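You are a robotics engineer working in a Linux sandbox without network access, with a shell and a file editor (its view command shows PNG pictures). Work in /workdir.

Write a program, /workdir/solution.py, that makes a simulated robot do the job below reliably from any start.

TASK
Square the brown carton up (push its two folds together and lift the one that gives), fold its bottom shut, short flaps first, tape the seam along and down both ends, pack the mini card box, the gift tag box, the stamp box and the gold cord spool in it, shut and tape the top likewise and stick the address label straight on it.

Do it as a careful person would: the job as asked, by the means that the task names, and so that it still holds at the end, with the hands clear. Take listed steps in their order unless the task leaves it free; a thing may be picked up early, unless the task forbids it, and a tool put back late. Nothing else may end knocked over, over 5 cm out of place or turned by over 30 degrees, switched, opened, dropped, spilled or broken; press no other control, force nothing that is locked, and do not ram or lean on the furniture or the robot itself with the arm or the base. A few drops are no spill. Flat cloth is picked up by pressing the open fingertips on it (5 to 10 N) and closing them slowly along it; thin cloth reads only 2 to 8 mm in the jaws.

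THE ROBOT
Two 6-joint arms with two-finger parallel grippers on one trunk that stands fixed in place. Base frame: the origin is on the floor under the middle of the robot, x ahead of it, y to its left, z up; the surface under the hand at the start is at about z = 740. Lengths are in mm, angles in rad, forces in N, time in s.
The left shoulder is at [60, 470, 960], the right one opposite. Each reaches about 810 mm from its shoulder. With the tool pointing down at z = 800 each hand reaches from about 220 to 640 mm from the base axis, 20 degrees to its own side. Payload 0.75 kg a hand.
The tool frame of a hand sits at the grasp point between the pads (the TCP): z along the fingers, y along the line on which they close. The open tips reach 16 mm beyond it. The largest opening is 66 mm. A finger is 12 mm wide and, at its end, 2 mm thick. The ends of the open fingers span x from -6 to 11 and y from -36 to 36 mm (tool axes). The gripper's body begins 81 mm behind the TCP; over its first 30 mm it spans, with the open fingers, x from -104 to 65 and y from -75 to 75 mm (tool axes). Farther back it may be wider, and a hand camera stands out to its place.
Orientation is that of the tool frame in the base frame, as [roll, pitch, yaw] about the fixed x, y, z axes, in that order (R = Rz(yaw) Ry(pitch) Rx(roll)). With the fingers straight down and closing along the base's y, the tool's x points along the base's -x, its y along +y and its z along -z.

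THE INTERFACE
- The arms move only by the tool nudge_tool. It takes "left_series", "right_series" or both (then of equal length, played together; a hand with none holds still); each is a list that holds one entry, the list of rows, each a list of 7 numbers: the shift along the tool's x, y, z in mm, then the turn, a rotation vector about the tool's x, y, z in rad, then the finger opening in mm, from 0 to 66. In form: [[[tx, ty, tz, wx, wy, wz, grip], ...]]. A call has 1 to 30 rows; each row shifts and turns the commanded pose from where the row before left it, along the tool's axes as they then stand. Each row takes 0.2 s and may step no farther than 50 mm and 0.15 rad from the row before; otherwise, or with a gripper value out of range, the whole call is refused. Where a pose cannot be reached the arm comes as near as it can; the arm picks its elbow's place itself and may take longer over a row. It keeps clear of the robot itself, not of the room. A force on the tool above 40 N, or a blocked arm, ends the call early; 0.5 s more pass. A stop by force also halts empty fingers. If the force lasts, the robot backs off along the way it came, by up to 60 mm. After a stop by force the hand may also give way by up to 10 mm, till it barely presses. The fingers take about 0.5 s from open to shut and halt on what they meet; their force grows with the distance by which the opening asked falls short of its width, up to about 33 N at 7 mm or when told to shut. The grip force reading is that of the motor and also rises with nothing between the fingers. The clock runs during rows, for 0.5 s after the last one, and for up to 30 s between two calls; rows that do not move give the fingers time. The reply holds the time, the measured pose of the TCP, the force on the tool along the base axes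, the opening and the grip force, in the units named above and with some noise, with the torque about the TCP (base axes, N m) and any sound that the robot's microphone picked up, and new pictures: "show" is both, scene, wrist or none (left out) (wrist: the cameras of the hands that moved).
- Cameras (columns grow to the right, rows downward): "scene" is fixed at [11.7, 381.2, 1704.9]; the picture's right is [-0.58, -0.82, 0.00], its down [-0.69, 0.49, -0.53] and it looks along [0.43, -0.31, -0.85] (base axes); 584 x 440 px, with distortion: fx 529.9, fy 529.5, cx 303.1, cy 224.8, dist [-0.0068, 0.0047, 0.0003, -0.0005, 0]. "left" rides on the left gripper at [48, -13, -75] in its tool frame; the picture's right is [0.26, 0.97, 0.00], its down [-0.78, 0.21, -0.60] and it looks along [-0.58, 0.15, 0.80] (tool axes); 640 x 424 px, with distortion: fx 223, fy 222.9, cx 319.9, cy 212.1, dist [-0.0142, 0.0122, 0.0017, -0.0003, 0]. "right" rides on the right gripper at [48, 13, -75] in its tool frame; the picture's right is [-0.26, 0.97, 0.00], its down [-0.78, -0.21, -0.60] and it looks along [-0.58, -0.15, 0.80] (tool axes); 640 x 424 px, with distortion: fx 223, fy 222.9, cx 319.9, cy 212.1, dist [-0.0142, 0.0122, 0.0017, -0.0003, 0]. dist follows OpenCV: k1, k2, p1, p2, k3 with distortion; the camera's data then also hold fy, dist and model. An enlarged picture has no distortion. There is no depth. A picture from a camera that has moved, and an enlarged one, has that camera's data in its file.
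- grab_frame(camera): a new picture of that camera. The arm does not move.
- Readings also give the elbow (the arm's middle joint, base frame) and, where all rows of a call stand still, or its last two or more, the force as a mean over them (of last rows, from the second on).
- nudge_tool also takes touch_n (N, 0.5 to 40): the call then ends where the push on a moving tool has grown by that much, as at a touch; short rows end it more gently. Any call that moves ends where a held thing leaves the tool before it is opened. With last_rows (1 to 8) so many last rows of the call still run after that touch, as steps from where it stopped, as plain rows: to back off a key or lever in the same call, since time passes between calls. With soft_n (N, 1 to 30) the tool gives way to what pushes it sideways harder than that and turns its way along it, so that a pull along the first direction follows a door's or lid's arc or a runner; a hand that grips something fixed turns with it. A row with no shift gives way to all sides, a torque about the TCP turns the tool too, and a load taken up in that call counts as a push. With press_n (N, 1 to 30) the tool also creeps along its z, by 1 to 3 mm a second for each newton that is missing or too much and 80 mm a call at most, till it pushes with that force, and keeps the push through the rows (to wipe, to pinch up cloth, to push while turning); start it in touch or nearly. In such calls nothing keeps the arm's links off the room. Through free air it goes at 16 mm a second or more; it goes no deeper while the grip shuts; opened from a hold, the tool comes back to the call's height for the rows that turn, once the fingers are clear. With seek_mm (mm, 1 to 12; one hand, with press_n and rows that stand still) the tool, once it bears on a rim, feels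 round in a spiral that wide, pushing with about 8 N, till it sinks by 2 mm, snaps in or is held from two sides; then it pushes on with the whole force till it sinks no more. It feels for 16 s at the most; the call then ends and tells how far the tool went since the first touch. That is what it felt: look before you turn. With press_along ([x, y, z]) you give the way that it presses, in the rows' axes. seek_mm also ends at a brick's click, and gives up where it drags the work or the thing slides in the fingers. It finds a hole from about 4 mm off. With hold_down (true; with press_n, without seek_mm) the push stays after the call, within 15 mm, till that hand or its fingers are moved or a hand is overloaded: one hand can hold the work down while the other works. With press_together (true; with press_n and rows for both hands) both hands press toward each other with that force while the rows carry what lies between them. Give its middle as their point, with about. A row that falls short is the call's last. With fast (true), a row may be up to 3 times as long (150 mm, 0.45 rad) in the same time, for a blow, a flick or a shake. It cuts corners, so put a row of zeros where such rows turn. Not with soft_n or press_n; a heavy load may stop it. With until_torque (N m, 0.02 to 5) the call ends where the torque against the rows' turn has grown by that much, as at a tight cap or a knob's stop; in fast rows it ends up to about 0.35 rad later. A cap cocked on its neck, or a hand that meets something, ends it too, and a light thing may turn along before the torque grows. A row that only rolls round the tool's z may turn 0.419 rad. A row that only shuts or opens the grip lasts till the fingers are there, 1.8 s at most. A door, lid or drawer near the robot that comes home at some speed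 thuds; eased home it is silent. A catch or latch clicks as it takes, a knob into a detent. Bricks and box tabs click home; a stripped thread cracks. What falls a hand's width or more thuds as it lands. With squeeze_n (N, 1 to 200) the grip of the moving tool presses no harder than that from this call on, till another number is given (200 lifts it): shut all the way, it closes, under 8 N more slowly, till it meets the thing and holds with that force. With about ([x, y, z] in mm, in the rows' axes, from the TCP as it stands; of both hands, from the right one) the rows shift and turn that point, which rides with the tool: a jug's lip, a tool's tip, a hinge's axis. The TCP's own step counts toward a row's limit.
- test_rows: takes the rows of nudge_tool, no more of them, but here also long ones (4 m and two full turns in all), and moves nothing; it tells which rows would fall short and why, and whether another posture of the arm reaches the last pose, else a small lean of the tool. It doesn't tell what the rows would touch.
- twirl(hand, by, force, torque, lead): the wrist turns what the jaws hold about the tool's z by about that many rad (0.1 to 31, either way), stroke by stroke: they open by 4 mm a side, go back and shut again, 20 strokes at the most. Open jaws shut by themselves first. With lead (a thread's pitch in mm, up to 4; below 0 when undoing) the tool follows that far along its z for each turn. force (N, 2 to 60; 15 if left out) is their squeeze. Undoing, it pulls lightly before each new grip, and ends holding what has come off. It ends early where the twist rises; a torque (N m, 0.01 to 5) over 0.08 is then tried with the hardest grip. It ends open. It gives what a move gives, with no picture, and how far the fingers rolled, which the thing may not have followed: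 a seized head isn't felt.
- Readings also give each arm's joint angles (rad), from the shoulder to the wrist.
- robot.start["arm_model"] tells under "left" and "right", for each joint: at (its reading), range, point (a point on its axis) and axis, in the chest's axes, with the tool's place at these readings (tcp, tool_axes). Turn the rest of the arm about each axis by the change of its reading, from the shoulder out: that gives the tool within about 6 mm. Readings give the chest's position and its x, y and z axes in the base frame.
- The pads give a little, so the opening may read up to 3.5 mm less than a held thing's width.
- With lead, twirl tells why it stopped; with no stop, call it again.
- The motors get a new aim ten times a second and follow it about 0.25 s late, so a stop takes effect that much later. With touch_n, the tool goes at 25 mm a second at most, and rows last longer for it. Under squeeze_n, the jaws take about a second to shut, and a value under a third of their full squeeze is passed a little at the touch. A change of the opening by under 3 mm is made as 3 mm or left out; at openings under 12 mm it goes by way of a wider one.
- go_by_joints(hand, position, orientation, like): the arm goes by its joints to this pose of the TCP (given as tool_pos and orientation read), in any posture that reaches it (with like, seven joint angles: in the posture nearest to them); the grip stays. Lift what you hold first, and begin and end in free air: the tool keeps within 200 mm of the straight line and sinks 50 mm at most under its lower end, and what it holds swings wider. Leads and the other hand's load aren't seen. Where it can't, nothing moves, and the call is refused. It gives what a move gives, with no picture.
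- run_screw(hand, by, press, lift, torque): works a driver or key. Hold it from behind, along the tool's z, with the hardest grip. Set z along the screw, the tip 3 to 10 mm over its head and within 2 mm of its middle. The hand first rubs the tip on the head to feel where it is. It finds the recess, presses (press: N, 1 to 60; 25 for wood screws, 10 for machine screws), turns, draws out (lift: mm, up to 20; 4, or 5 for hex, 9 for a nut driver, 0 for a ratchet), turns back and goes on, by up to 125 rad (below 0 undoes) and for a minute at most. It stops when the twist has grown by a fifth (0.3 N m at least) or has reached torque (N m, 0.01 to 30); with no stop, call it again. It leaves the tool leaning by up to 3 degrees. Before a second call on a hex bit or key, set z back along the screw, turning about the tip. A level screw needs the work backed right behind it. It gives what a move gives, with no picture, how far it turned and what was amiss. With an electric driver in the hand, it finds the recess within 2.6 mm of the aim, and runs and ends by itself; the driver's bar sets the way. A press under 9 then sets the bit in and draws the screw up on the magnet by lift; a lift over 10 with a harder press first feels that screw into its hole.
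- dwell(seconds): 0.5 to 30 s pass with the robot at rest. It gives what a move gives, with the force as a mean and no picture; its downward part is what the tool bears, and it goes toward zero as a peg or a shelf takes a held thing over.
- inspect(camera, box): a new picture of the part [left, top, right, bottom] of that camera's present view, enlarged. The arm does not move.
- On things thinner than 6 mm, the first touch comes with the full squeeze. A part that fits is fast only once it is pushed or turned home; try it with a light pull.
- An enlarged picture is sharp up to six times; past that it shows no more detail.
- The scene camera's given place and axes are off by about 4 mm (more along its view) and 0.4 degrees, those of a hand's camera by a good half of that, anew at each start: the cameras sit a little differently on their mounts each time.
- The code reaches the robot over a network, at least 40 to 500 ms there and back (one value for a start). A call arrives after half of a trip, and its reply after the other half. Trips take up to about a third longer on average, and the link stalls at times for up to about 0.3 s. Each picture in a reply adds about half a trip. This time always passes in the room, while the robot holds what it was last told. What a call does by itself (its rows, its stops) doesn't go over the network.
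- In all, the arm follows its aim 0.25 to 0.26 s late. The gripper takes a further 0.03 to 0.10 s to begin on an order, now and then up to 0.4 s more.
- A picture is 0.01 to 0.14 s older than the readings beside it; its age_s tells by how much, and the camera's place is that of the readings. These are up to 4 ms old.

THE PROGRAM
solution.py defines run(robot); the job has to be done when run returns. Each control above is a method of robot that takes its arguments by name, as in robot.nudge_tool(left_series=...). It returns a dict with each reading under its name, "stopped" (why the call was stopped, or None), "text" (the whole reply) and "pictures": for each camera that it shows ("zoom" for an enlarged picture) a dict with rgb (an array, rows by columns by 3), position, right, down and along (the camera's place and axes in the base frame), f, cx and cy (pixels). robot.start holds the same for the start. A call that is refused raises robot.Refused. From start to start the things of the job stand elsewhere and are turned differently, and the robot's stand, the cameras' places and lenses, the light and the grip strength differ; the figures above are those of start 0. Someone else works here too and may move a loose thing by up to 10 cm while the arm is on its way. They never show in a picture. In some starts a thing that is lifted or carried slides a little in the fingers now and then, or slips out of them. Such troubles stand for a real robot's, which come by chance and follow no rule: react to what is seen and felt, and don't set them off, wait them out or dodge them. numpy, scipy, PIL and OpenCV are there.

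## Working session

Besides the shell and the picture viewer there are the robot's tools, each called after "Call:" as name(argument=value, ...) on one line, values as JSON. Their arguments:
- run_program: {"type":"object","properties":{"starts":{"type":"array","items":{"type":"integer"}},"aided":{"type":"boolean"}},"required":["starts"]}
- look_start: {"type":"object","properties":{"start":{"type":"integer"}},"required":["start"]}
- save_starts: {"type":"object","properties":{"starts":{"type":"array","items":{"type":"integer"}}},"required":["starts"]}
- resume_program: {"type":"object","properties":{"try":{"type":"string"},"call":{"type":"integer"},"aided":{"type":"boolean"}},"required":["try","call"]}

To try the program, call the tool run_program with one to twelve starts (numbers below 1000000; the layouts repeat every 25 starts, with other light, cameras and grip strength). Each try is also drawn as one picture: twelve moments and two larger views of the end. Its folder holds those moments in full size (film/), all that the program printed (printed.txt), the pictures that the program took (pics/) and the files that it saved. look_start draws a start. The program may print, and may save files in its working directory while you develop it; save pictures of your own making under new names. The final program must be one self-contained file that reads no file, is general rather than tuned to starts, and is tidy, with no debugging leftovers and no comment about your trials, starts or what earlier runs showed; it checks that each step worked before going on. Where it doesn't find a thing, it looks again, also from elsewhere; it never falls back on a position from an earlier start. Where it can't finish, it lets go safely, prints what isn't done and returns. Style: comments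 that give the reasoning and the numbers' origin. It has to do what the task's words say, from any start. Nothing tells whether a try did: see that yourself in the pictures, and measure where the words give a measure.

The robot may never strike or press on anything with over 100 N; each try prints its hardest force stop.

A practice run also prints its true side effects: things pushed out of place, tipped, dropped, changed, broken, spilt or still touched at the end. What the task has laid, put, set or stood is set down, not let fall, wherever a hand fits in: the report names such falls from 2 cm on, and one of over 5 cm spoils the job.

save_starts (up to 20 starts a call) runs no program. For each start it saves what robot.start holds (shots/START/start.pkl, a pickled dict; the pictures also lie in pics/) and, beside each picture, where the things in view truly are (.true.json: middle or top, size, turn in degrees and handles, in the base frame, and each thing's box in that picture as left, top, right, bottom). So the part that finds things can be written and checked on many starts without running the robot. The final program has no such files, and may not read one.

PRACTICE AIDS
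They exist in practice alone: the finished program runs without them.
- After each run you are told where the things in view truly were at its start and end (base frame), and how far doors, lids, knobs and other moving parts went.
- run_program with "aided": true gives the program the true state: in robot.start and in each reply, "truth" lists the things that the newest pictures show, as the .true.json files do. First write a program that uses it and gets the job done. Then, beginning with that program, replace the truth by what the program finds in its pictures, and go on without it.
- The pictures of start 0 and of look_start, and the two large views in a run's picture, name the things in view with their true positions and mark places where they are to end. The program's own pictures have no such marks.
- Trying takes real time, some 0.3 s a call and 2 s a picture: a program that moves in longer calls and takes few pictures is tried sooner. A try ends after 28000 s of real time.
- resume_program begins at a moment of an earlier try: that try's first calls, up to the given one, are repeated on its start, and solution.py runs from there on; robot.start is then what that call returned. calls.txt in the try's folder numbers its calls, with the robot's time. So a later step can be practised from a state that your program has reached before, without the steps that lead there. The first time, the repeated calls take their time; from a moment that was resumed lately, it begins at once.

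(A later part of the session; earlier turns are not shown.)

```bash
cd /workdir; sed -n 262,460p src/h_job.py
```

```text
        self.carton = lying_carton(pose([450, 50, TABLE], rz(-np.pi / 2)), FLAT)
        for bearing, elevation, distance, reach in ((125, 55, 500, 200), (155, 45, 380, 20), (90, 50, 400, 20)):
            self.look_from(**{h: self.vantage(h, self.carton.middle(), bearing * arm.chain.side, elevation, distance)
                              for h, arm in rig.arms.items()})
            sights = self.sights(CAMERAS, self.carton.outline(), reach)
            carton, _, share = search_carton(sights, [self.carton], [], reach)
            if share < FOUND:
                raise Trouble("the cameras do not find the carton")
            self.carton = lying_carton(carton.floor(), FLAT)
            tracks = np.vstack([tracks, carton_tracks(sights, self.carton) + [len(tracks), len(views), 0, 0, 0, 0]])
            views += [sight.view for sight in sights]
        adjust(rig, views, tracks)
        for hand, names in (("left", ["tray"]), ("right", ["tape gun", "label feeder"])):
            self.places.update(dict.fromkeys(names, pose([470, 340 * rig.arms[hand].chain.side, TABLE])))
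            self.locate(hand, names, [300] * 4)
        self.places.update(dict.fromkeys(GOODS, self.places["tray"]))
        self.locate("left", GOODS, (140, 220, 320, 320))
        # What stands behind the feeder and the gun is no part of the job; the hands just stay high there.
        corner = [self.corners("label feeder")[:, 0].max() + 15, self.corners("tape gun")[:, 1].min() - 15, TABLE]
        self.things["rest"] = [box(pose(corner), [0, 0, 0], [400, -400, 110])]
        self.see_carton()


class Folding(Workplace):
    """Opening, turning and folding the carton."""

    # -- Squaring -----------------------------------------------------------

    def plan_square(self, C):
        """Cost, rotation of the left hand and choice for the right one, for opening the carton at this place."""
        rig = self.rig
        scenes = [self.scene(lying_carton(C, max(FLAT, skew * DEG))) for skew in SWEEP[:, 0]]

        def holding(R):
            rocks = [{80: ROCK, 92: -ROCK}.get(skew, 0) for skew in SWEEP[1:, 0]]
            return [pinning(C, R, -141, 0)] + [pinning(C, R @ rz(rock)) for rock in rocks]

        cost, R = choose(rig.left, stances(C[:3, :3] @ [0, 1, -1], 30, closing=Z, step=5), holding, scenes, 0.0)
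        if R is None:
            return np.inf, None, None
        # Lifted farther from the held edge than this, the carton would tip over that edge.
        options = [((place + 105) / 25 + (steep / 20) ** 2 + (bearing / 40) ** 2, (place, steep, bearing, side))
                   for place in (-105, -92, -80) for steep in (0, 7, 14, 20) for bearing in range(-30, 51, 10)
                   for side in (1, -1)]
        holder = arm_balls(rig.left, rig.left.solve(pinning(C, R)), 0.0)
        scenes = [scene.beside(holder) for scene in scenes]
        more, choice = choose(rig.right, options, lambda c: lifting(C, c), scenes, OPEN)
        return cost + more, R, choice

    def make_room(self):
        """Slide the flat carton to where the left hand can come at its near edge and the right one under its fold."""
        rig, C = self.rig, self.carton.floor()
        outline, hand = at(inv(C), self.carton.outline()), hand_balls(OPEN, -1)
        fingers = at(lifting(HERE, (-105, 7, 0, 1))[0], hand[:, :3])
        tray, gun = (Obstacles(self.things[name]) for name in ("tray", "tape gun"))
        opened = Obstacles(lying_carton(HERE, SWEEP[-1, 0] * DEG).boxes())
        goods = box_corners([b for name in GOODS for b in self.things[name]])

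        def rate(F):
            # Opened beyond square, the left wall leans out over the goods; beside the gun a finger has to fit in.
            room = np.array([[thing.distance(at(blend(C, F, s), outline)).min() for thing in (tray, gun)]
                             for s in (0, 0.3, 0.6, 1)])
            spare = np.r_[room[-1], opened.distance(at(inv(F), goods)).min(),
                          (gun.distance(at(F, fingers)) - hand[:, 3]).min()]
            x, y, bearing = F[0, 3], F[1, 3], heading(F[:3, 0]) / DEG
            # The left hand has most room with the carton 485 mm out and lying across; far out and to the left, the
            # right hand would not reach the end of its sweep.
            off = np.r_[(x - 485) / 35, (bearing + 86) / 25, max(0, y + x / 2 - bearing - 490) / 25,
                        np.maximum([20, 25, 15, 20] - spare, 0) / 9]
            brushing = np.maximum(np.minimum(room[0], 12) - room, 0).sum()
            return off @ off + brushing + (F is not C) * (0.7 + gap(F, C) @ np.array([0.003, 0.5]))

        places = [C] + [pose([x, C[1, 3] + y, TABLE], rz(a * DEG))
                        for x in range(440, 516, 15) for y in range(-64, 65, 8) for a in range(-102, -73, 4)]
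        best, goal = np.inf, C
        for rough, F in sorted(((rate(F), F) for F in places), key=lambda pair: pair[0])[:40]:
            cost = rough + self.plan_square(F)[0] if rough + 0.8 < best else np.inf
            if cost < best:
                best, goal = cost, F
        NOTE("room", np.round(C[:2, 3]), heading(C[:3, 0]) / DEG, rate(C), "->", np.round(goal[:2, 3]), heading(goal[:3, 0]) / DEG, rate(goal), best)
        if goal is C:
            return
        frames = [blend(C, goal, s) for s in np.linspace(0, 1, 4)]
        cartons = [lying_carton(F, self.carton.skew) for F in frames]
        scenes = [self.scene(c) for c in cartons]

        def touching(hand, R, up=0.0):
            return [tip_pose(at(F, [-50 if hand == "left" else 170, -65, 3 * BOARD + up]), R) for F in frames]

        tasks = {h: (gripping(Z), lambda R, h=h: touching(h, R, 3), scenes) for h in HANDS}
        _, choices = choose_both(rig.arms, tasks, 0.0)
        if choices is None:
            raise Trouble("the hands have no room to slide the carton")
        NOTE("slide", _, *choices.items())
        rig.left.grip = rig.right.grip = 0
        self.approach(**{h: touching(h, R, 10)[0] for h, R in choices.items()})
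        paths = {h: [rig.arms[h].pressing(T, -8 * Z + 2.5 * k * unit(poses[-1][:3, 3] - poses[0][:3, 3] + 1e-3))
                     for T, k in zip(poses, (0, 1, 1, 1))] for h, R in choices.items() for poses in [touching(h, R)]}
        self.move(speed=40, rest=1, **{h: p[0] for h, p in paths.items()})
        self.move(speed=60, rest=1, **{h: p[1:] for h, p in paths.items()})
        self.carton = cartons[-1]
        self.move(speed=80, **{h: touching(h, R, 50)[-1] for h, R in choices.items()})
        self.see_carton()

    def square_up(self):
        """Push the right fold toward the left one and up. The left hand keeps the lower layer from lifting along."""
        if self.carton.skew < 8 * DEG:
            self.make_room()
        rig, C = self.rig, self.carton.floor()
        way = C[:3, :3]
        _, R, choice = self.plan_square(C)
        if choice is None:
            raise Trouble("the hands have no room to open the carton")
        NOTE("square", _, R, choice)
        arc = lifting(C, choice, pressed=True)

        def outside(out, heights):
            return {"left": pinning(C, R, -123 - out, heights[0]),
                    "right": shifted(arc[0], way @ [1.2 * out, 0, heights[1]])}

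        def reached(out, heights, speed):
            self.move(speed=speed, rest=2, **outside(out, heights))
            return heights + np.array([arm.now[2, 3] - arm.aim[2, 3] for arm in rig.arms.values()])

        rig.left.grip, rig.right.grip = 0, OPEN
        self.travel(rest=1, **outside(24, (55, 75)))
        self.confirm()
        # The lowest flap juts out 4 mm from under the others, and the fold stands 5 mm off the table. A pad that
        # touches the table sticks, so the tips feel where it is, and then skim in: one over that ledge, one under the
        # fold.
        reached(19, (12, 10), 80)
        floor = reached(19, (-6, -3), 25)
        skim = floor + (4.5, 2.5)
        reached(19, skim, 20)
        aimed = 2 * skim - reached(14, skim, 20)
        NOTE("floor", floor, aimed - skim)
        self.move(left=outside(0, aimed)["left"], speed=20, rest=1)
        self.move(left=rig.left.pressing(outside(0, floor + BOARD)["left"], -12 * Z), speed=20, rest=1)
        NOTE("down", at(inv(C), at(rig.left.now, TIP * Z)) - floor[0] * Z)
        self.move(right=outside(0, aimed)["right"], speed=25, rest=1)
        NOTE("under", at(inv(C), at(rig.right.now, [0, -choice[3] * OPEN / 2, TIP])) - floor[1] * Z, rig.right.force)
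        self.move(right=arc[1:], speed=45, rest=18)     # slowly: the folds are the stiffer the faster they are bent
        self.move(right=arc[-2:4:-1] + [arc[5] @ pose(-30 * Z)], speed=100)
        self.carton = lying_carton(C, 90 * DEG)
        self.unpin(C)
        self.see_carton()

    def unpin(self, C):
        """Take the left hand off the lowest flap.

        A fingertip may have dug into the board and would carry the carton off, so the hand rocks from corner to corner
        first, and then a look tells whether the flap has stayed on the table.
        """
        left, lying = self.rig.left, self.carton
        here = left.now
        away = [shifted(here, C[:3, :3] @ d) for d in ([0, -2, 12], [0, -22, 18], [0, -40, 60])]
        # The carton as it would be with its near edge carried to the last of these poses.
        hung = lying.but(T=C @ pose(-47 * Y) @ turn_about(130 * Y, -13 * DEG * X) @ inv(C) @ lying.T)
        for _ in range(3):
            self.move(left=[left.pressing(here @ pose(R=rz(k * ROCK)), -3 * Z) for k in (0, 1, -1)], speed=40, spin=0.4)
            self.move(left=[away[0] @ pose(R=rz(-ROCK))] + away[1:], speed=60, rest=1)
            sights = self.sights(CAMERAS, lying.outline())
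            _, down, _ = fit_carton(sights, lying, self.screens("carton"))
            _, up, share = fit_carton(sights, hung, self.screens("carton"))
            NOTE("unpin", down, up, share)
            if share < FOUND or up <= 1.2 * down:
                return
        raise Trouble("the carton clings to the left hand")

    # -- Turning the carton -------------------------------------------------

    def facing(self, pair, *cartons):
        """Which of the two walls of a pair each hand works on: the one that looks toward its shoulder."""
        toward = sum(c.wall(pair)[:3, 0] @ Y for c in cartons or [self.carton])
        return {"left": pair + 2 * (toward < 0), "right": pair + 2 * (toward >= 0)}

    def roll(self):
        """Lay the carton that stands with its shut end up on its far side, so that the open end looks toward the robot.

        Only the pads have friction, so each open hand straddles an edge and presses one pad's end on a wall, near the
        corner that is to rise. That makes a free pivot: the lifted carton tips by its own weight, till it hangs beyond
        the angle at which its lowest edge passes under the pivot. That edge is set down, and the carton rolled over it.
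        """
        rig, carton = self.rig, self.carton
        up, rising = -Z, -np.sign(carton.T[0, 1]) * Y
        corners = at(inv(carton.T), box_corners(carton.boxes()))
        edge = corners[np.argmin(corners @ (up + rising))]
        pivot = rising * (SHORT / 2 - 17) + up * 26
        hang = 64 * DEG
        axis, spin = np.cross(rising, up), wrap(2 * heading(carton.T[:3, 0]) - np.pi) / -2

        def lying(place):
            return [carton.but(T=pose([*place, 0], rz(spin) @ carton.T[:3, :3] @ rot(axis * np.pi / 2))).on_table()]

        last, = lying(self.spots((505, -10), lying)[0][1])
        landing = [last.but(T=last.T @ turn_about(edge, axis * (a - np.pi / 2)))
                   for a in np.linspace(hang - 6 * DEG, np.pi / 2, 4)]
        hanging = at(landing[0].T, pivot) - 0.3 * (at(last.T, pivot) - at(landing[0].T, pivot))
        cartons = [carton]
```

```bash
cd /workdir; sed -n 700,1010p src/h_job.py
```

```text
    def fold_short(self, hand, deep):
        """Crease a short flap.

        The carton slides or shears more easily than a flap bends, so the other hand holds a long flap, and the first
        push is slow and near their common corner. A deep second one, nearer to the fold, where the hand has room, takes
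        the flap on down into the carton, so that it stays level when let go.
        """
        self.face_robot(2.2)
        rig, carton = self.rig, self.carton
        holder, wall = opposite(hand), self.facing(0)[hand]
        rest = carton.folds[0, wall] / DEG
        first, second = [-14, 15, 35, 60, 80, 100], [42, 65, 90, 110, 125, 138, 151] if deep else [42]
        plans = [self.plan_short(hand, held, first, second) for held in (1, 3)]
        _, hold, poses, reach = min(plans, key=lambda plan: plan[0])
        if poses is None:
            raise Trouble("the hands have no room to fold a short flap")
        rig.arms[holder].grip, rig.arms[hand].grip = 36, 0
        self.approach(**{holder: hold, hand: poses[0]})
        rig.settle(*HANDS, tries=1)
        rig.fingers(squeeze=20, rows=6, **{holder: 0})
        # The fold's torque (N mm) on its first and on its second bending, over the fingertips' lever.
        needed = np.r_[np.interp(first - rest, [0, 15, 135], [0, 250, 500]) / 68,
                       np.interp(second, [max(55, rest), 110, 149], [0, 430, 530]) / reach]
        forces = [-force * carton.flap(wall, a * DEG)[:3, 0] for a, force in zip(first + second, needed)]
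        pushes = [rig.arms[hand].pressing(T, force) for T, force in zip(poses, forces)]
        holds = [rig.arms[holder].pressing(hold, -force * [1, 1, 0]) for force in forces]
        self.move(speed=10, **{hand: pushes[1:4], holder: holds[1:4]})
        self.move(speed=30, rest=5, **{hand: pushes[4:6], holder: holds[4:6]})
        self.move(speed=80, **{hand: [poses[4], poses[3], poses[2], poses[6]], holder: hold})
        if deep:
            self.move(speed=45, rest=25, **{hand: pushes[7:], holder: holds[7:]})
            self.move(speed=80, **{hand: [poses[-3], poses[-5], poses[-6]], holder: hold})
        self.carton = carton.but(folds={wall: SPRING_BACK * max(first + second) * DEG})
        self.withdraw(**{hand: 80})
        rig.fingers(**{holder: 36})
        self.withdraw(**{holder: 55})
        self.see_carton()

    def crease_long(self):
        """Fold both long flaps down and let them go. First the seam is turned so that the right hand can tape it."""
        self.swing(*TAPING_PLACE)
        rig, walls, S, packed = self.rig, self.facing(1), self.seam_frame(), self.carton.taped[1]

        def folding(hand, wait=0, asides=(0, -20, 20)):
            first = min(CREASED, self.carton.folds[0, walls[hand]] / DEG) - 8
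            angles = [first] * (1 + wait) + [a for a in (-12, 8, 20, 32, 43, 54, 65, 80, 91) if a > first + 10]
            return self.push, walls[hand], angles, asides

        if packed:
            # The flap over the pile could not be creased, so the left hand holds it till the first long flap lies on
            # it. The right hand pushes close to it, or the carton would swing round the left one.
            wall = 0 if self.carton.wall(0)[:3, 0] @ S[:3, 0] < 0 else 2
            closing, first = folding("right", 2, (-40, -34, -28)), self.carton.folds[0, wall] / DEG - 8
            angles = [first, (first + ON_GOODS) / 2] + [ON_GOODS] * (len(closing[2]) - 2)
            holding = self.bear, wall, angles, (-32, -26, -38)
        else:
            # A push under the flared flap would lift the light carton and tilt it about the pinched flap's fold.
            # Bending that flap inward first presses the carton down against this.
            closing, first = folding("right", 1), self.carton.folds[0, walls["left"]] / DEG
            angles = [first] + [max(first, min(a + 28, 8)) for a in closing[2][1:]]
            holding = self.pinch, walls["left"], angles, (0, -20, 20)
        paths = self.bend({"left": holding, "right": closing})
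        if packed:
            self.carton = self.carton.but(folds={wall: np.pi / 2})
        else:
            rig.fingers(left=24)
        self.move(left=rig.left.now @ pose(-15 * Z), speed=80)
        self.withdraw(left=80)
        self.let_go(paths | self.bend({"left": folding("left")}), (1, 3))

    def hold_shut(self):
        """Press both long flaps down with the left hand, a fingertip on each, clear of where the tape begins."""
        rig, left, S = self.rig, self.rig.left, self.seam_frame()
        R = min((axes(S[:3, :3] @ [np.sin(40 * DEG), 0, -np.cos(40 * DEG)], y=s * S[:3, 1]) for s in (1, -1)),
                key=lambda R: abs(left.solve(pose(S[:3, 3], R))[5]))
        rest = min(CREASED, self.carton.folds[0, [1, 3]].min() / DEG)
        reach = 60.0    # from the folds; the jaws close as these spots near each other, so that the pads need not slide
        for angle in (rest - 12, rest + 8, (rest + 98) / 2, 90):
            T = tip_pose(at(S, [-40, 0, reach * np.cos(angle * DEG)]), R)
            left.grip = min(OPEN, SHORT + BOARD - 2 * reach * np.sin(angle * DEG))
            if angle < rest:
                self.travel(rest=1, left=shifted(T, 40 * Z))
                self.confirm()
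                self.move(left=T, speed=80, rest=1)
                rig.settle("left")
            else:
                force = 2 * flap_torque(1, angle - rest) / reach + 5 * (angle == 90)
                self.move(left=left.pressing(T, -force * Z), speed=40, rest=1)
        sights, shut = self.sights(CAMERAS, self.carton.outline()), dict.fromkeys(range(4), np.pi / 2)
        carton, _, share = fit_carton(sights, self.carton.but(folds=shut), self.screens("carton"))
        NOTE("shut", at(inv(S) @ left.now, TIP * Z), share)
        if share < FOUND or left.now[2, 3] > T[2, 3] + 9:
            raise Trouble("the long flaps do not shut")
        self.carton = self.last_seen = carton.but(folds=shut)


class Packing(Folding):
    """The steps in which a hand brings something to the carton: the tape, the goods and the label."""

    # -- Taking up and putting back -----------------------------------------

    def grasp(self, arm, name, take, grip, way, squeeze):
        """Grip a thing at the tool pose `take`; way has the tool poses that lead up from where it belongs."""
        rig = self.rig
        for T, speed in ((take @ pose(-30 * Z), 150), (take, 60)):
            self.move(speed=speed, rest=1, **{arm.name: T})
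            NOTE("grasp", name, np.round((inv(arm.aim) @ arm.now)[:3, 3]), np.round(arm.force))
            # The tips go 15 mm down past a good's top; one that lands on it must not be pushed on.
            if (inv(arm.aim) @ arm.now)[2, 3] < -9:
                raise Trouble("a finger has run against the %s" % name)
            rig.settle(arm.name)
        self.held, self.grip = Held(arm, name, [T @ inv(grip) for T in way], arm.grip), grip
        del self.things[name]
        rig.fingers(squeeze=squeeze, rows=6, **{arm.name: 0})
        self.feel()

    def feel(self):
        if self.held.arm.width < EMPTY:
            raise Trouble("the %s is not in the hand" % self.held.name)

    def carry(self, balls):
        self.held.arm.carried = np.c_[at(inv(self.grip), balls[:, :3]), balls[:, 3:]]

    def forget_held(self):
        """Till the next look, the thing is taken to lie in its old place."""
        arm, name, *_ = self.held
        self.held = arm.load = arm.carried = None
        if name in self.places:
            self.things[name] = placed(self.places[name], THINGS[name].bulk)

    def put_back(self):
        """Set the held thing down in its place, by the way that it came."""
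        arm, _, way, opening = self.held
        poses = [F @ self.grip for F in way]
        self.travel(**{arm.name: poses[-1]})
        self.move(speed=80, spin=0.4, **{arm.name: poses[-2]})
        arm.load = arm.load and (GUN_ON_NOSE, arm.load[1])
        self.move(speed=80, spin=0.4, rest=1, **{arm.name: poses[-3::-1]})
        self.forget_held()
        self.rig.fingers(**{arm.name: opening})
        self.withdraw(**{arm.name: 90})

    # -- Tape ---------------------------------------------------------------

    def plan_gun(self, G, tilts=(0, -5, -10)):
        """The grip's tilt, and tool poses that tip the gun, which lies in the frame G, up over its nose and lift it."""
        nose = at(G, [5, -8, -GUN_HEIGHT])

        def raising(choice, shares=(0.33, 0.65)):
            tilt, lean, elevation, veer = choice
            upright = rotvec(gun_pose(Z, elevation, rz(veer * DEG) @ -G[:3, 0])[:3, :3] @ G[:3, :3].T)
            poses = [turn_about(nose, upright * s) @ G @ gun_grip(tilt) for s in (*shares, 1)]
            lying = G @ turn_about([0, 31, -10], lean * DEG * X) @ gun_grip(tilt)
            return [lying] + poses[:-1] + [shifted(poses[-1], [-20, 0, 110])]

        options = [(abs(tilt) / 15 + lean / 5 + abs(rise - 45) / 40 + abs(veer + 15) / 50, (tilt, lean, rise, veer))
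                   for tilt in tilts for lean in range(2, 15) for rise in (45, 60) for veer in (0, -15, -30)]
        choice = self.pick("right", options, raising, self.scene(without=["tape gun"]), "take up the tape gun", 22.0)
        return choice[0], raising(choice, np.linspace(0.02 * choice[1], 0.65, 10))

    def bend_wrist(self, flipped):
        """High above the table, let the right wrist go over to its other posture."""
        arm = self.rig.right
        if arm.flipped != flipped:
            T = pose([400, -380, 1080], axes([0.2, 0.5, -0.8], y=Y if flipped else -Y))
            self.travel(right=T)
            q = arm.chain.inverse(T @ pose(R=rz(np.pi)), flip=flipped)
            self.ran(any(self.rig.jump("right", q) and np.abs(arm.q - q).max() < 0.15 for _ in range(3)))

    def take_gun(self):
        """Take the gun up by its handle. Only with the wrist bent backward can the arm take it round the carton."""
        arm = self.rig.right
        arm.grip = 44
        self.bend_wrist(True)
        self.travel(rest=2, right=self.plan_gun(self.places["tape gun"])[1][0] @ pose(-90 * Z))
        G = self.unmoved("tape gun", self.sights(["right"], self.corners("tape gun")))
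        # If the gun slipped out in an earlier attempt, it is still to go back to where it lay before that.
        self.places["tape gun"] = self.gun_home = G if self.gun_home is None else self.gun_home
        tilt, poses = self.plan_gun(G)
        grip, homeward = gun_grip(tilt), self.plan_gun(self.gun_home, [tilt])[1]
        self.travel(right=poses[0] @ pose(-90 * Z))
        self.grasp(arm, "tape gun", poses[0], grip, homeward, 200)      # the full squeeze
        middle = at(inv(grip), GUN_MIDDLE)
        arm.load = (GUN_ON_NOSE, middle)
        self.move(right=poses[1:-1], speed=80, spin=0.4, rest=1)
        arm.load = (GUN_MASS, middle)
        self.carry(gun_balls())
        self.move(right=poses[-1], speed=80, spin=0.4, rest=1)
        self.feel()

    def see_held_gun(self):
        """Measure how the gun sits in the hand, and where the carton has been pushed to."""
        arm, gun = self.rig.right, THINGS["tape gun"]
        self.feel()

        def slipped(x):
            return arm.now @ inv(self.grip) @ moved(pose(GUN_HELD), x) @ pose(-GUN_HELD)

        bulk = placed(arm.now @ inv(self.grip), gun.bulk)
        sights = self.sights(CAMERAS, box_corners(bulk[:5]))
        x, _, share = fit(sights, lambda x: placed(slipped(x), gun.solids), [8, 3, 4, 1.5, 4, 4], self.carton.boxes())
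        NOTE("held gun", share, np.round(x, 1))
        if share < FOUND:
            raise Trouble("the tape gun has slipped in the hand")
        self.grip, carton = inv(slipped(x)) @ arm.now, self.carton
        screens = placed(slipped(x), gun.bulk) + self.screens("carton")
        spread = [6, 6, 0.5, 0.1, 0.1, 2]       # it can only have slid on the table
        x, _, share = fit(sights, lambda x: carton.but(T=moved(carton.T, x)).boxes(), spread, screens, 12.0)
        if share > SURE:
            self.carton = carton.but(T=moved(carton.T, x))

    def seam_frame(self):
        """Frame on the middle of the shut end, with x along the seam and away from the robot."""
        T = self.carton.T
        return pose(T[:3, 3] + (WALL_HALF[1] + BOARD) * Z, axes(Z, x=T[:3, 0] * np.sign(T[0, 0])))

    def gun_aim(self, along, up, elevation, push_along=0.0, push_up=0.0):
        """The aim that has the roller's middle at this place of the seam frame, pushing with this force."""
        S = self.seam_frame()
        G = gun_pose(at(S, [along, 0, up]), elevation, -S[:3, 0])
        force = S[:3, :3] @ [push_along, 0, push_up]
        # Beyond 0.4 N m the handle prises the jaws apart, and the gun turns in them by 25 degrees for each N m.
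        held = at(G, GUN_HELD)
        torque = G[:3, 2] @ (np.cross(G[:3, 3] - held, -force) + np.cross(at(G, GUN_MIDDLE) - held, -4.4 * Z)) / 1000
        T = G @ turn_about(GUN_HELD, -np.sign(torque) * max(0.0, abs(torque) - 0.4) * 25 * DEG * Z) @ self.grip
        return self.rig.right.pressing(T, force, at(inv(T), G[:3, 3]))

    def tape(self):
        """Tape the seam in one strip: up the far wall, along the top toward the robot, and down the near wall.

        The tape takes only where the roller presses within 12 mm of the seam, and is then heard to rip off its roll.
        Every push shifts the gun a little in the jaws, so it is measured anew before each stretch. The roller goes
        round the edges in the air, where it cannot hook behind them. A stop on the way is given as gun_aim takes it;
        the tape takes from 3 N on, and the handle's elevations are those that keep the roll clear of the carton.
        """
        rig, left = self.rig, self.rig.left
        wall = LONG / 2 + BOARD + ROLLER

        def go(*stops, speed=40):
            self.move(right=[self.gun_aim(*stop) for stop in stops], speed=speed, rest=1)

        def measure(*stops):
            go(*stops)
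            self.see_held_gun()

        def aim(*stops):
            go(*stops, speed=70)
            rig.settle("right")

        def lay(*stops, speed=40, fresh=False):
            rig.heard = ""
            for stop in stops:
                go(stop, speed=speed)
                roller = (inv(self.seam_frame()) @ rig.right.now @ inv(self.grip))[:3, 3]
                NOTE("lay", stop[:2], np.round(roller))
                if abs(roller[0] - stop[0]) > 45 and stop[1] > 0:
                    raise Trouble("the tape gun's roller is caught")
            if "rip" not in rig.heard or "snap" in rig.heard and not fresh:
                raise Trouble("the tape did not run off in one piece")

        self.travel(right=self.gun_aim(160, 40, 102))
        measure((150, 25, 104))
        measure((145, -20, 108))
        aim((137, -42, 108))
        lay((wall, -42, 108, -4), (wall, -42, 108, -5.8), (wall, -5, 108, -5.8), fresh=True)
        measure((wall, 2, 105, -2.5), (124, 12, 102, -1.5), (118, 22, 102, -0.5), (106, 26, 100))
        aim((98, 19, 100))
        lay((96, ROLLER, 100, 0, -3), (88, ROLLER, 99, 0, -7), (20, ROLLER, 95, 0, -8))
        # The tape holds the flaps now, so the left hand can make way and hold the carton from the side.
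        aside = self.seam_frame()[:3, :3] @ [-10, 70, 30]
        self.move(left=[left.now @ pose(-15 * Z), shifted(left.now @ pose(-30 * Z), aside)], speed=80, rest=1)
        measure((20, 20, 90))
        left.grip, S = 0, self.seam_frame()
        options = [(cost + (30 - along) / 20, tip_pose(at(S, [along, 55, 2]), R))
                   for cost, R in stances(S[:3, :3] @ [0, -1, -1], 20) for along in (30, 5, -20, -45)]
        hold = self.pick("left", options, lambda T: [T], self.scene(without=["carton"], other=("right", None)),
                         "hold the carton")
        self.move(left=[hold @ pose(-50 * Z), shifted(hold, 10 * Z), left.pressing(hold, -14 * Z)], speed=100, rest=1)
        aim((26, 19, 90))
        lay((26, ROLLER, 90, 0, -8), (-40, ROLLER, 80, 0, -8), (-110, ROLLER, 50, 0, -7), speed=60)
        measure((-122, ROLLER, 45, 0, -5), (-145, 10, 35), (-145, -10, 30))
        aim((-136, -25, 30))
        lay((-wall, -25, 30, 3), (-wall, -25, 30, 5.5), (-wall, -43, 30, 5.5))
        # Raising the handle brings the blade onto the tape. A rip is heard for each 25 mm laid, and this end needs two.
        depth = -43
        for elevation in (44, 45, 48, 52, 56, 60, 64):
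            go((-wall - (elevation - 44) / 5, depth, elevation, 5))
            if "snap" in rig.heard:
                break
            if rig.heard.count("rip") < 2:
                depth = -51
        go((-170, depth, 50), (-170, 60, 60), speed=80)
        # With the push gone, the jaws square the handle again.
        self.grip = pose(self.grip[:3, 3], axes(self.grip[:3, 2] * [1, 0, 1], y=-Y))
        self.move(left=[hold, hold @ pose(-60 * Z)], speed=60)

    def seal(self):
        """Hold the long flaps shut, tape them, put the gun back, and look at the tape."""
        if self.carton.folds[0, [1, 3]].max() < 70 * DEG:
            self.swing(*TAPING_PLACE, slack=2.5)
        self.locate("right", ["tape gun"])
        self.hold_shut()
        self.take_gun()
        self.tape()
        self.put_back()
        self.gun_home = None
        self.bend_wrist(False)
        self.carton = self.carton.but(taped=True)
        try:
            sights = self.see_carton(right=(-58, 30, 310))     # low and near, so as to see the far wall
```

```bash
cd /workdir; sed -n 1010,1340p src/h_job.py
```

```text
            sights = self.see_carton(right=(-58, 30, 310))     # low and near, so as to see the far wall
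            gaps = tape_gaps(sights, self.carton, self.screens("carton"))
        finally:
            self.carton = self.last_seen = self.carton.but(taped=False)
        # Glare can hide the three places on a wall; after two strips that were heard to take, that calls for no third.
        top = self.carton.taped[1]
        self.strips[top] += 1
        if gaps > (1 if self.strips[top] == 1 else 3):
            raise Trouble("the tape does not cover the seam and both ends")
        self.carton = self.carton.but(taped=True)
        self.carton = self.last_seen = self.carton if top else self.carton.upended()

    # -- Goods --------------------------------------------------------------

    def right_spool(self):
        """A spool that slipped out may lie on its side. The hand takes it at one flange, leaning by 45 degrees, and
        stands it on the tray leaning as far the other way."""
        name, home = "lying spool", self.places["tray"] @ pose(5 * Z)       # the other goods have left the tray by now
        self.places |= {name: self.places["gold cord spool"], "gold cord spool": home}
        self.things["gold cord spool"] = []
        self.locate("left", [name], (150, 320, 320))

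        def righting(choice):
            end, side, spin = choice
            grip = tip_pose([7, 0, 20], axes([1, 0, -1], y=side * Y))
            take, put = self.places[name] @ pose(R=rz(end)) @ ON_SIDE @ grip, home @ pose(R=rz(spin * DEG)) @ grip
            return [take @ pose(-60 * Z), take, shifted(take, 70 * Z)] + [shifted(put, up * Z) for up in (70, 25, 0)]

        options = [(0, (end, side, spin)) for end in (0, np.pi) for side in (1, -1) for spin in range(0, 360, 30)]
        before, take, lifted, *down = righting(self.pick("left", options, righting, self.scene(without=[name, "tray"]),
                                                         "stand the spool up", OPEN, steady=False))
        self.travel(rest=2, left=before)
        self.unmoved(name, self.sights(["left"], self.corners(name), 15))
        self.grasp(self.rig.left, name, take, inv(home) @ down[-1], down[::-1], 10)
        del self.places[name]
        self.move(left=lifted, speed=100)
        self.put_back()

    def plan_pack(self, name, carton):
        """Cost, the good's place in the carton, the jaws' opening, and a function that gives the tool poses."""
        arm, (size, (along, aside, height)) = self.rig.left, GOODS[name]
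        near = np.sign(carton.T[:3, 0] @ (arm.chain.shoulder - carton.T[:3, 3]))
        slot = carton.T @ pose([near * along, aside, BOARD - WALL_HALF[0] + height], rz(np.pi * (near * along < 0)))
        outward = np.sign(near * along * aside)

        def carrying(choice):
            spin, offset, lean, tilt = choice
            grip = tip_pose([offset, 0, size[2] - 15], axes(ry(-lean * DEG) @ -Z, x=X))
            take = self.places[name] @ pose(R=rz(spin * DEG)) @ grip
            # The hand's rail is nearly as wide as the carton, so the hand leans till the rail is in the middle.
            put = slot @ turn_about([0, -outward * size[1] / 2, 0], outward * tilt * DEG * X) @ grip
            return [take, take @ pose(-60 * Z)] + [shifted(put, up * Z) for up in (190 - height, 120, 80, 40, 0)]

        spins, offsets = (range(0, 360, 30), [0]) if size[0] == size[1] else ((0, 180), (-14, 0, 14))
        options = [(abs(offset) / 25 + lean / 60 + abs(tilt - 14) / 10, (spin, offset, lean, tilt))
                   for spin in spins for offset in offsets for lean in (0, 8, 16, 24) for tilt in (10, 14, 18, 22)]
        width = min(OPEN, size[1] + 14)
        cost, choice = choose(arm, options, carrying, self.scene(carton, without=[name, "tray"]), width, steady=False)
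        NOTE("pick pack the", name, "left", cost, choice, np.round(carton.T[:2, 3]))
        return cost, slot, width, choice and (lambda: carrying(choice))

    def make_packing_room(self, name):
        """Stand the carton where the left hand has room both to take this good and to reach into the carton."""
        T = self.carton.T
        R = rz(wrap(np.pi - 2 * heading(T[:3, 0])) / 2) @ T[:3, :3]

        def standing(place):
            return [self.carton.but(T=pose([*place, T[2, 3]], R))]

        # Farther from the goods, it has to come nearer to the robot to stay within that reach.
        spots = [self.spots(wanted, standing)[0] for wanted in np.linspace(PACKING_PLACE, (345, -20), 5)]
        costs = [k / 3 + cost + self.plan_pack(name, *standing(place))[0] for k, (cost, place) in enumerate(spots)]
        self.swing(spots[np.argmin(costs)][1], -90, 0.5)

    def pack(self, name):
        """Set one of the goods down in its corner of the carton."""
        rig, arm = self.rig, self.rig.left
        try:
            self.locate("left", [name])
        except Trouble:
            if name != "gold cord spool":
                raise
            return self.right_spool()
        cost, slot, width, carrying = self.plan_pack(name, self.carton)
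        if cost > 5:    # it is about 2 where nothing is in the way
            self.make_packing_room(name)
            _, slot, width, carrying = self.plan_pack(name, self.carton)
        if carrying is None:
            raise Trouble("the left hand has no room to pack the " + name)
        self.travel(rest=2, left=carrying()[1])
        self.places[name] = self.unmoved(name, self.sights(["left"], self.corners(name), 15))
        carton, (take, _, above, *_, put) = self.carton, carrying()
        way = [shifted(take, up * Z) for up in (0, 25, 70)]
        self.grasp(arm, name, take, inv(self.places[name]) @ take, way, 10)     # gently: the boxes are of thin card
        self.move(left=way[-1], speed=100)
        self.carry(good_balls(GOODS[name][0]))
        self.travel(left=above)
        rig.settle("left")
        self.confirm()
        self.move(left=shifted(put, 25 * Z), speed=110, rest=1)
        rig.settle("left", tries=1)
        self.feel()
        self.move(left=put, speed=50, rest=1)
        rig.fingers(left=width)
        held, self.held, arm.carried = self.held, None, None
        self.goods.remove(name)
        self.move(left=[shifted(put, 30 * Z), above], speed=120, rest=2)
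        if find(self.sights(HANDS, carton.outline()), THINGS[name], slot, carton.boxes(), 40) is None:
            # It was felt in the hand deep in the carton, so it has either come up again or slid off its place.
            rig.fingers(left=0, squeeze=10, rows=6)
            if arm.width > EMPTY:
                self.held, self.goods = held, [name] + self.goods
                raise Trouble("the %s clings to the hand" % name)
            print("The %s was let go inside the carton, but is not seen in its corner." % name)

    # -- Label --------------------------------------------------------------

    def take_label(self):
        """Pinch the label by the end that sticks out of the feeder, and peel it off upward."""
        self.locate("right", ["label feeder"])
        rig, right, S, label = self.rig, self.rig.right, self.seam_frame(), self.places["label feeder"]
        way = [label @ pose(d) for d in ([0, 0, 0], [12, 0, 50], [15, 0, 140])]

        def taking(pitch, slant, side):
            # Where the feeder stands near the robot, the fingers come at a wide slant, over the label's side edge.
            before = [-25, -slant / 4, 0] if abs(slant) < 50 else [-2, -54 * np.sign(slant), 0]
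            return [pinching(F, pitch, slant, side) for F in [label @ pose(before)] + way]

        options = [((pitch / 35) ** 2 + lay / 30 + abs(slant - 45) / 40, (pitch, lay, sense * slant, side))
                   for pitch in (15, 22, 30, 38, 46) for lay in (30, 38, 46) for slant in (15, 30, 45, 52, 60, 66, 72)
                   for sense in (1, -1) for side in (1, -1)]
        choice = self.pick("right", options, lambda c: taking(c[0], *c[2:]) + laying(S, *c[1:]), self.scene(),
                           "take the label", 12.0, steady=False)
        pitch, self.label_plan = choice[0], choice[1:]
        right.grip = 12 + 2 * PINCH[0] * np.sin(pitch * DEG)
        before, take, *lifted = taking(pitch, *choice[2:])
        self.travel(right=shifted(before, 45 * Z))
        self.move(right=before, speed=60, rest=1)
        rig.settle("right")
        seen = self.unmoved("label feeder", self.sights(("right", "scene"), self.corners("label feeder"), 25))
        # Each of the two looks errs by some 4 mm, so the hand goes by their mean.
        self.move(right=shifted(take, (seen[:3, 3] - label[:3, 3]) / 2), speed=30, rest=1)
        rig.fingers(right=0, squeeze=15, rows=6)
        self.grip = pinching(HERE, 0, *choice[2:])
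        self.held = Held(right, "label", [T @ inv(self.grip) for T in [take] + lifted], 12)
        # The robot may take the jerk of peeling for a slip and stop; label_error looks whether the label is still held.
        if not rig.move(right=lifted, speed=50, rest=1):
            self.move(right=lifted[-1], speed=50, rest=1)
        self.carry(np.array([[x, y, -x / 4, 12, 8] for x in (60, 105) for y in (-30, 30)]))

    def dab(self, arm, poses):
        """Wiping would drag the carton along, so the fingertips press spot after spot."""
        path = []
        for T in poses:
            path += [shifted(T, 7 * Z), arm.pressing(T, -6 * Z), arm.pressing(T, -8 * Z), shifted(T, 7 * Z)]
        self.move(speed=70, **{arm.name: path})

    def label_error(self):
        """The shift and turn along the table that make up for how the label is seen to hang in the hand."""
        right = self.rig.right
        F, droop = right.aim @ inv(self.grip) @ pose(PINCH), DROOP * np.cos(self.label_plan[0] * DEG)

        def hanging(x):
            return hanging_label(F @ moved(HERE, x), droop + x[6] * DEG)

        edges, wanted = hanging(np.zeros(7))
        corners, spread = box_corners(edges), np.array([6, 6, 2, 2, 2, 5, 6])
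        # Edge on, it cannot be measured, so the left hand looks first from where it sees most of its face or its back.
        places, fits = [(120, 50, 330), (115, 12, 270), (95, 12, 330)], []
        for place in sorted(places, key=lambda place: -abs(skyward(*place[:2]) @ wanted[:3, 2])):
            self.look_from(left=self.vantage("left", corners.mean(0), *place))
            sights = self.sights(("left", "scene"), corners, 25)
            fits += [fit(sights, lambda x: hanging(x)[0], wider * spread, [], 10.0) for wider in (1, 2, 3)]
            x, _, share = max(fits, key=lambda found: found[2])
            NOTE("held label", share, np.round(x, 1), unit(self.rig.camera("left")[:3, 3] - F[:3, 3]) @ wanted[:3, 2])
            if share > 0.85:        # hanging free, it shows nearly all of its edge
                break
        if share < SURE:
            self.forget_held()
            raise Trouble("the label is not in the hand")
        end = hanging(x)[1]
        return pose(wanted[:3, 3], rz(heading(wanted[:3, 1]) - heading(end[:3, 1]))) @ pose(-end[:3, 3])

    def lay_label(self):
        """Lay the label on, free end first; the left hand presses that end down while the right one lets go."""
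        rig, left, right, S = self.rig, self.rig.left, self.rig.right, self.seam_frame()
        L, poses = label_place(S, self.label_plan[1]), laying(S, *self.label_plan)
        self.travel(right=shifted(poses[0], 20 * Z))
        self.move(right=poses[0], speed=50, rest=2)
        rig.settle("right")
        error = self.label_error()
        self.confirm()
        over, *down = [error @ T for T in poses]
        self.move(right=[over] + down, speed=25, rest=1)
        spots = [(104, 0), (104, 24), (104, -24), (80, 0)]
        self.label_laid = True
        self.forget_held()
        R = self.pick("left", stances(-Z, 40), lambda R: dabbing(L, R, spots),
                      self.scene(without=["carton"], other=("right", None)), "press the label")
        *first, hold = dabbing(L, R, spots)
        left.grip = 0
        self.travel(left=shifted(first[0], 40 * Z))
        self.dab(left, first)
        self.move(left=[shifted(hold, 7 * Z), left.pressing(hold, -7 * Z)], speed=70, rest=1)
        rig.fingers(right=8)
        self.move(right=[shifted(down[-1], L[:3, :3] @ d) for d in ([-25, 0, 2], [-45, 0, 15])], speed=30, rest=1)
        self.move(right=right.aim @ pose(-40 * Z), left=shifted(hold, 60 * Z))

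    def see_label(self):
        """The label's frame on the carton."""
        sights, S = self.see_carton(), self.seam_frame()
        L = find(sights, THINGS["label"], label_place(S, 1), [], 80)
        if L is None:
            raise Trouble("the label is not on the carton")
        NOTE("label at", at(inv(S) @ L, LABEL[0] / 2 * X), wrap(2 * heading((inv(S) @ L)[:3, 0])) / 2 / DEG)
        return pose([*L[:2, 3], S[2, 3]], rz(heading(L[:3, 0])))

    def press_label(self):
        """Press the label on in four rows of spots, two at a time."""
        L, spots = self.see_label(), [(x, 0) for x in np.linspace(107, 7, 8)]
        options = [((lean / 30) ** 2, axes(-Z, y=side * L[:3, 1]) @ ry(lean * DEG))
                   for lean in range(-40, 41, 10) for side in (1, -1)]
        scene = self.scene(without=["carton"])
        plans = [(*choose(arm, options, lambda R: dabbing(L, R, spots[::7]), scene, 56.0), arm)
                 for arm in self.rig.arms.values()]
        _, R, arm = min(plans, key=lambda plan: plan[0])
        if R is None:
            raise Trouble("the hands have no room to press the label on")
        arm.grip = 18
        self.travel(**{arm.name: shifted(dabbing(L, R, spots)[0], 30 * Z)})
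        self.dab(arm, dabbing(L, R, spots))
        self.rig.fingers(**{arm.name: 56})
        self.dab(arm, dabbing(L, R, spots[::-1]))
        self.move(**{arm.name: shifted(arm.aim, 40 * Z)})
        askew = wrap(2 * (heading(self.see_label()[:3, 0]) - heading(self.carton.T[:3, 0]))) / 2
        print("The carton is packed, taped and labelled; the label is %.1f degrees off the seam." % abs(askew / DEG))
        self.done = True


class Job(Packing):
    """The order of the steps, and what to do when one goes wrong."""

    def back_off(self):
        """Take the load off the hands, let go of the carton and draw back from it."""
        rig, scene = self.rig, self.scene()
        if self.held and self.held.name != "label" and self.held.arm.width < EMPTY:
            self.forget_held()
        for arm in rig.arms.values():
            if not (self.held and self.held.arm is arm):
                arm.grip = min(OPEN, arm.width + 14)
        rig.move(speed=60, rest=3, **{h: arm.now for h, arm in rig.arms.items()})
        for h, arm in reversed(rig.arms.items()):
            T, away, up = arm.aim, -70 * arm.aim[:3, 2], 40 * Z
            if arm.load:
                away, up = 25 * unit(((T @ inv(self.grip))[:3, 3] - self.carton.T[:3, 3]) * [1, 1, 0]), 90 * Z
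            elif scene.distance(T[:3, 3]) > 90:
                continue
            rig.move(speed=80, **{h: [within_reach(arm, T, shift) for shift in (away, away + up)]})

    def recover(self, keep=None):
        """After trouble: get clear, see how the carton stands now, and put back what a hand holds, except `keep`."""
        self.back_off()
        if self.last_seen:
            self.seek_carton()
            if self.held and self.held.name != keep:
                self.put_back()
            self.bend_wrist(False)
            self.see_carton()

    def next_step(self):
        """What the carton, as last seen, needs next: a method and its arguments."""
        if self.last_seen is None:
            return self.survey,
        if self.carton.T[2, 2] < -0.7 and not any(self.carton.taped):
            self.carton = self.carton.upended()     # both ends of the open tube are alike
        carton = self.carton
        folds, upright, (shut, bottom_shut) = carton.folds[0] / DEG, carton.T[2, 2], carton.taped
        if shut:
            return self.press_label if self.label_laid else self.lay_label if self.held else self.take_label,
        if upright < -0.7 and bottom_shut:
            return self.roll,
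        if upright < 0.7:
            return self.stand_up if bottom_shut or carton.skew > 78 * DEG else self.square_up,
        if folds[[1, 3]].min() > 35:
            return self.seal,
        # Long flaps wedge on short ones that stand 5 degrees above level; the one over the goods is held down instead.
        short = [(h, wanted > 45) for h, wanted in (("right", 86), ("left", 45 if bottom_shut else 86))
                 if folds[self.facing(0)[h]] < wanted]
        if not short or folds[[1, 3]].max() > 35:
            return self.crease_long,
        if folds[[1, 3]].max() > -12:
            return self.flare,
        if bottom_shut and self.goods:
            return self.pack, self.goods[0]
        return self.fold_short, *short[0]

    def undone(self):
        taped = self.last_seen.taped if self.last_seen else (False, False)
        parts = [("square the carton up", self.last_seen and abs(self.last_seen.skew / DEG - 90) < 12),
                 ("fold and tape the bottom", taped[1]),
                 *(("pack the " + name, name not in self.goods) for name in GOODS),
                 ("shut and tape the top", taped[0]),
                 ("stick the label on", self.done)]
        return [what for what, done in parts if not done]

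    def attempt(self, action, *arguments):
        """Tells whether the action ran through. A ValueError comes from a fit to pictures that show next to nothing."""
        try:
            action(*arguments)
        except (Trouble, ValueError) as trouble:
            print("Trouble: %s." % trouble)
            NOTE(traceback.format_exc() if isinstance(trouble, ValueError) else [f.name for f in traceback.extract_tb(trouble.__traceback__) if f.name != "g"][1:])
            return False
        return True

    def work(self):
        """Every step ends with a look, and the next is chosen by what was seen; so a failed step is taken again."""
        tries = Counter()
        while not self.done:
            step = self.next_step()
            stage = step, self.last_seen and self.last_seen.taped
            tries[stage] += 1
            recoveries = (self.attempt(self.recover, "label") for _ in range(3))
            if tries[stage] > TRIES or not (self.attempt(*step) or any(recoveries)):
                self.attempt(self.recover)
                print("Not done: %s." % ", ".join(self.undone()))
                return
```

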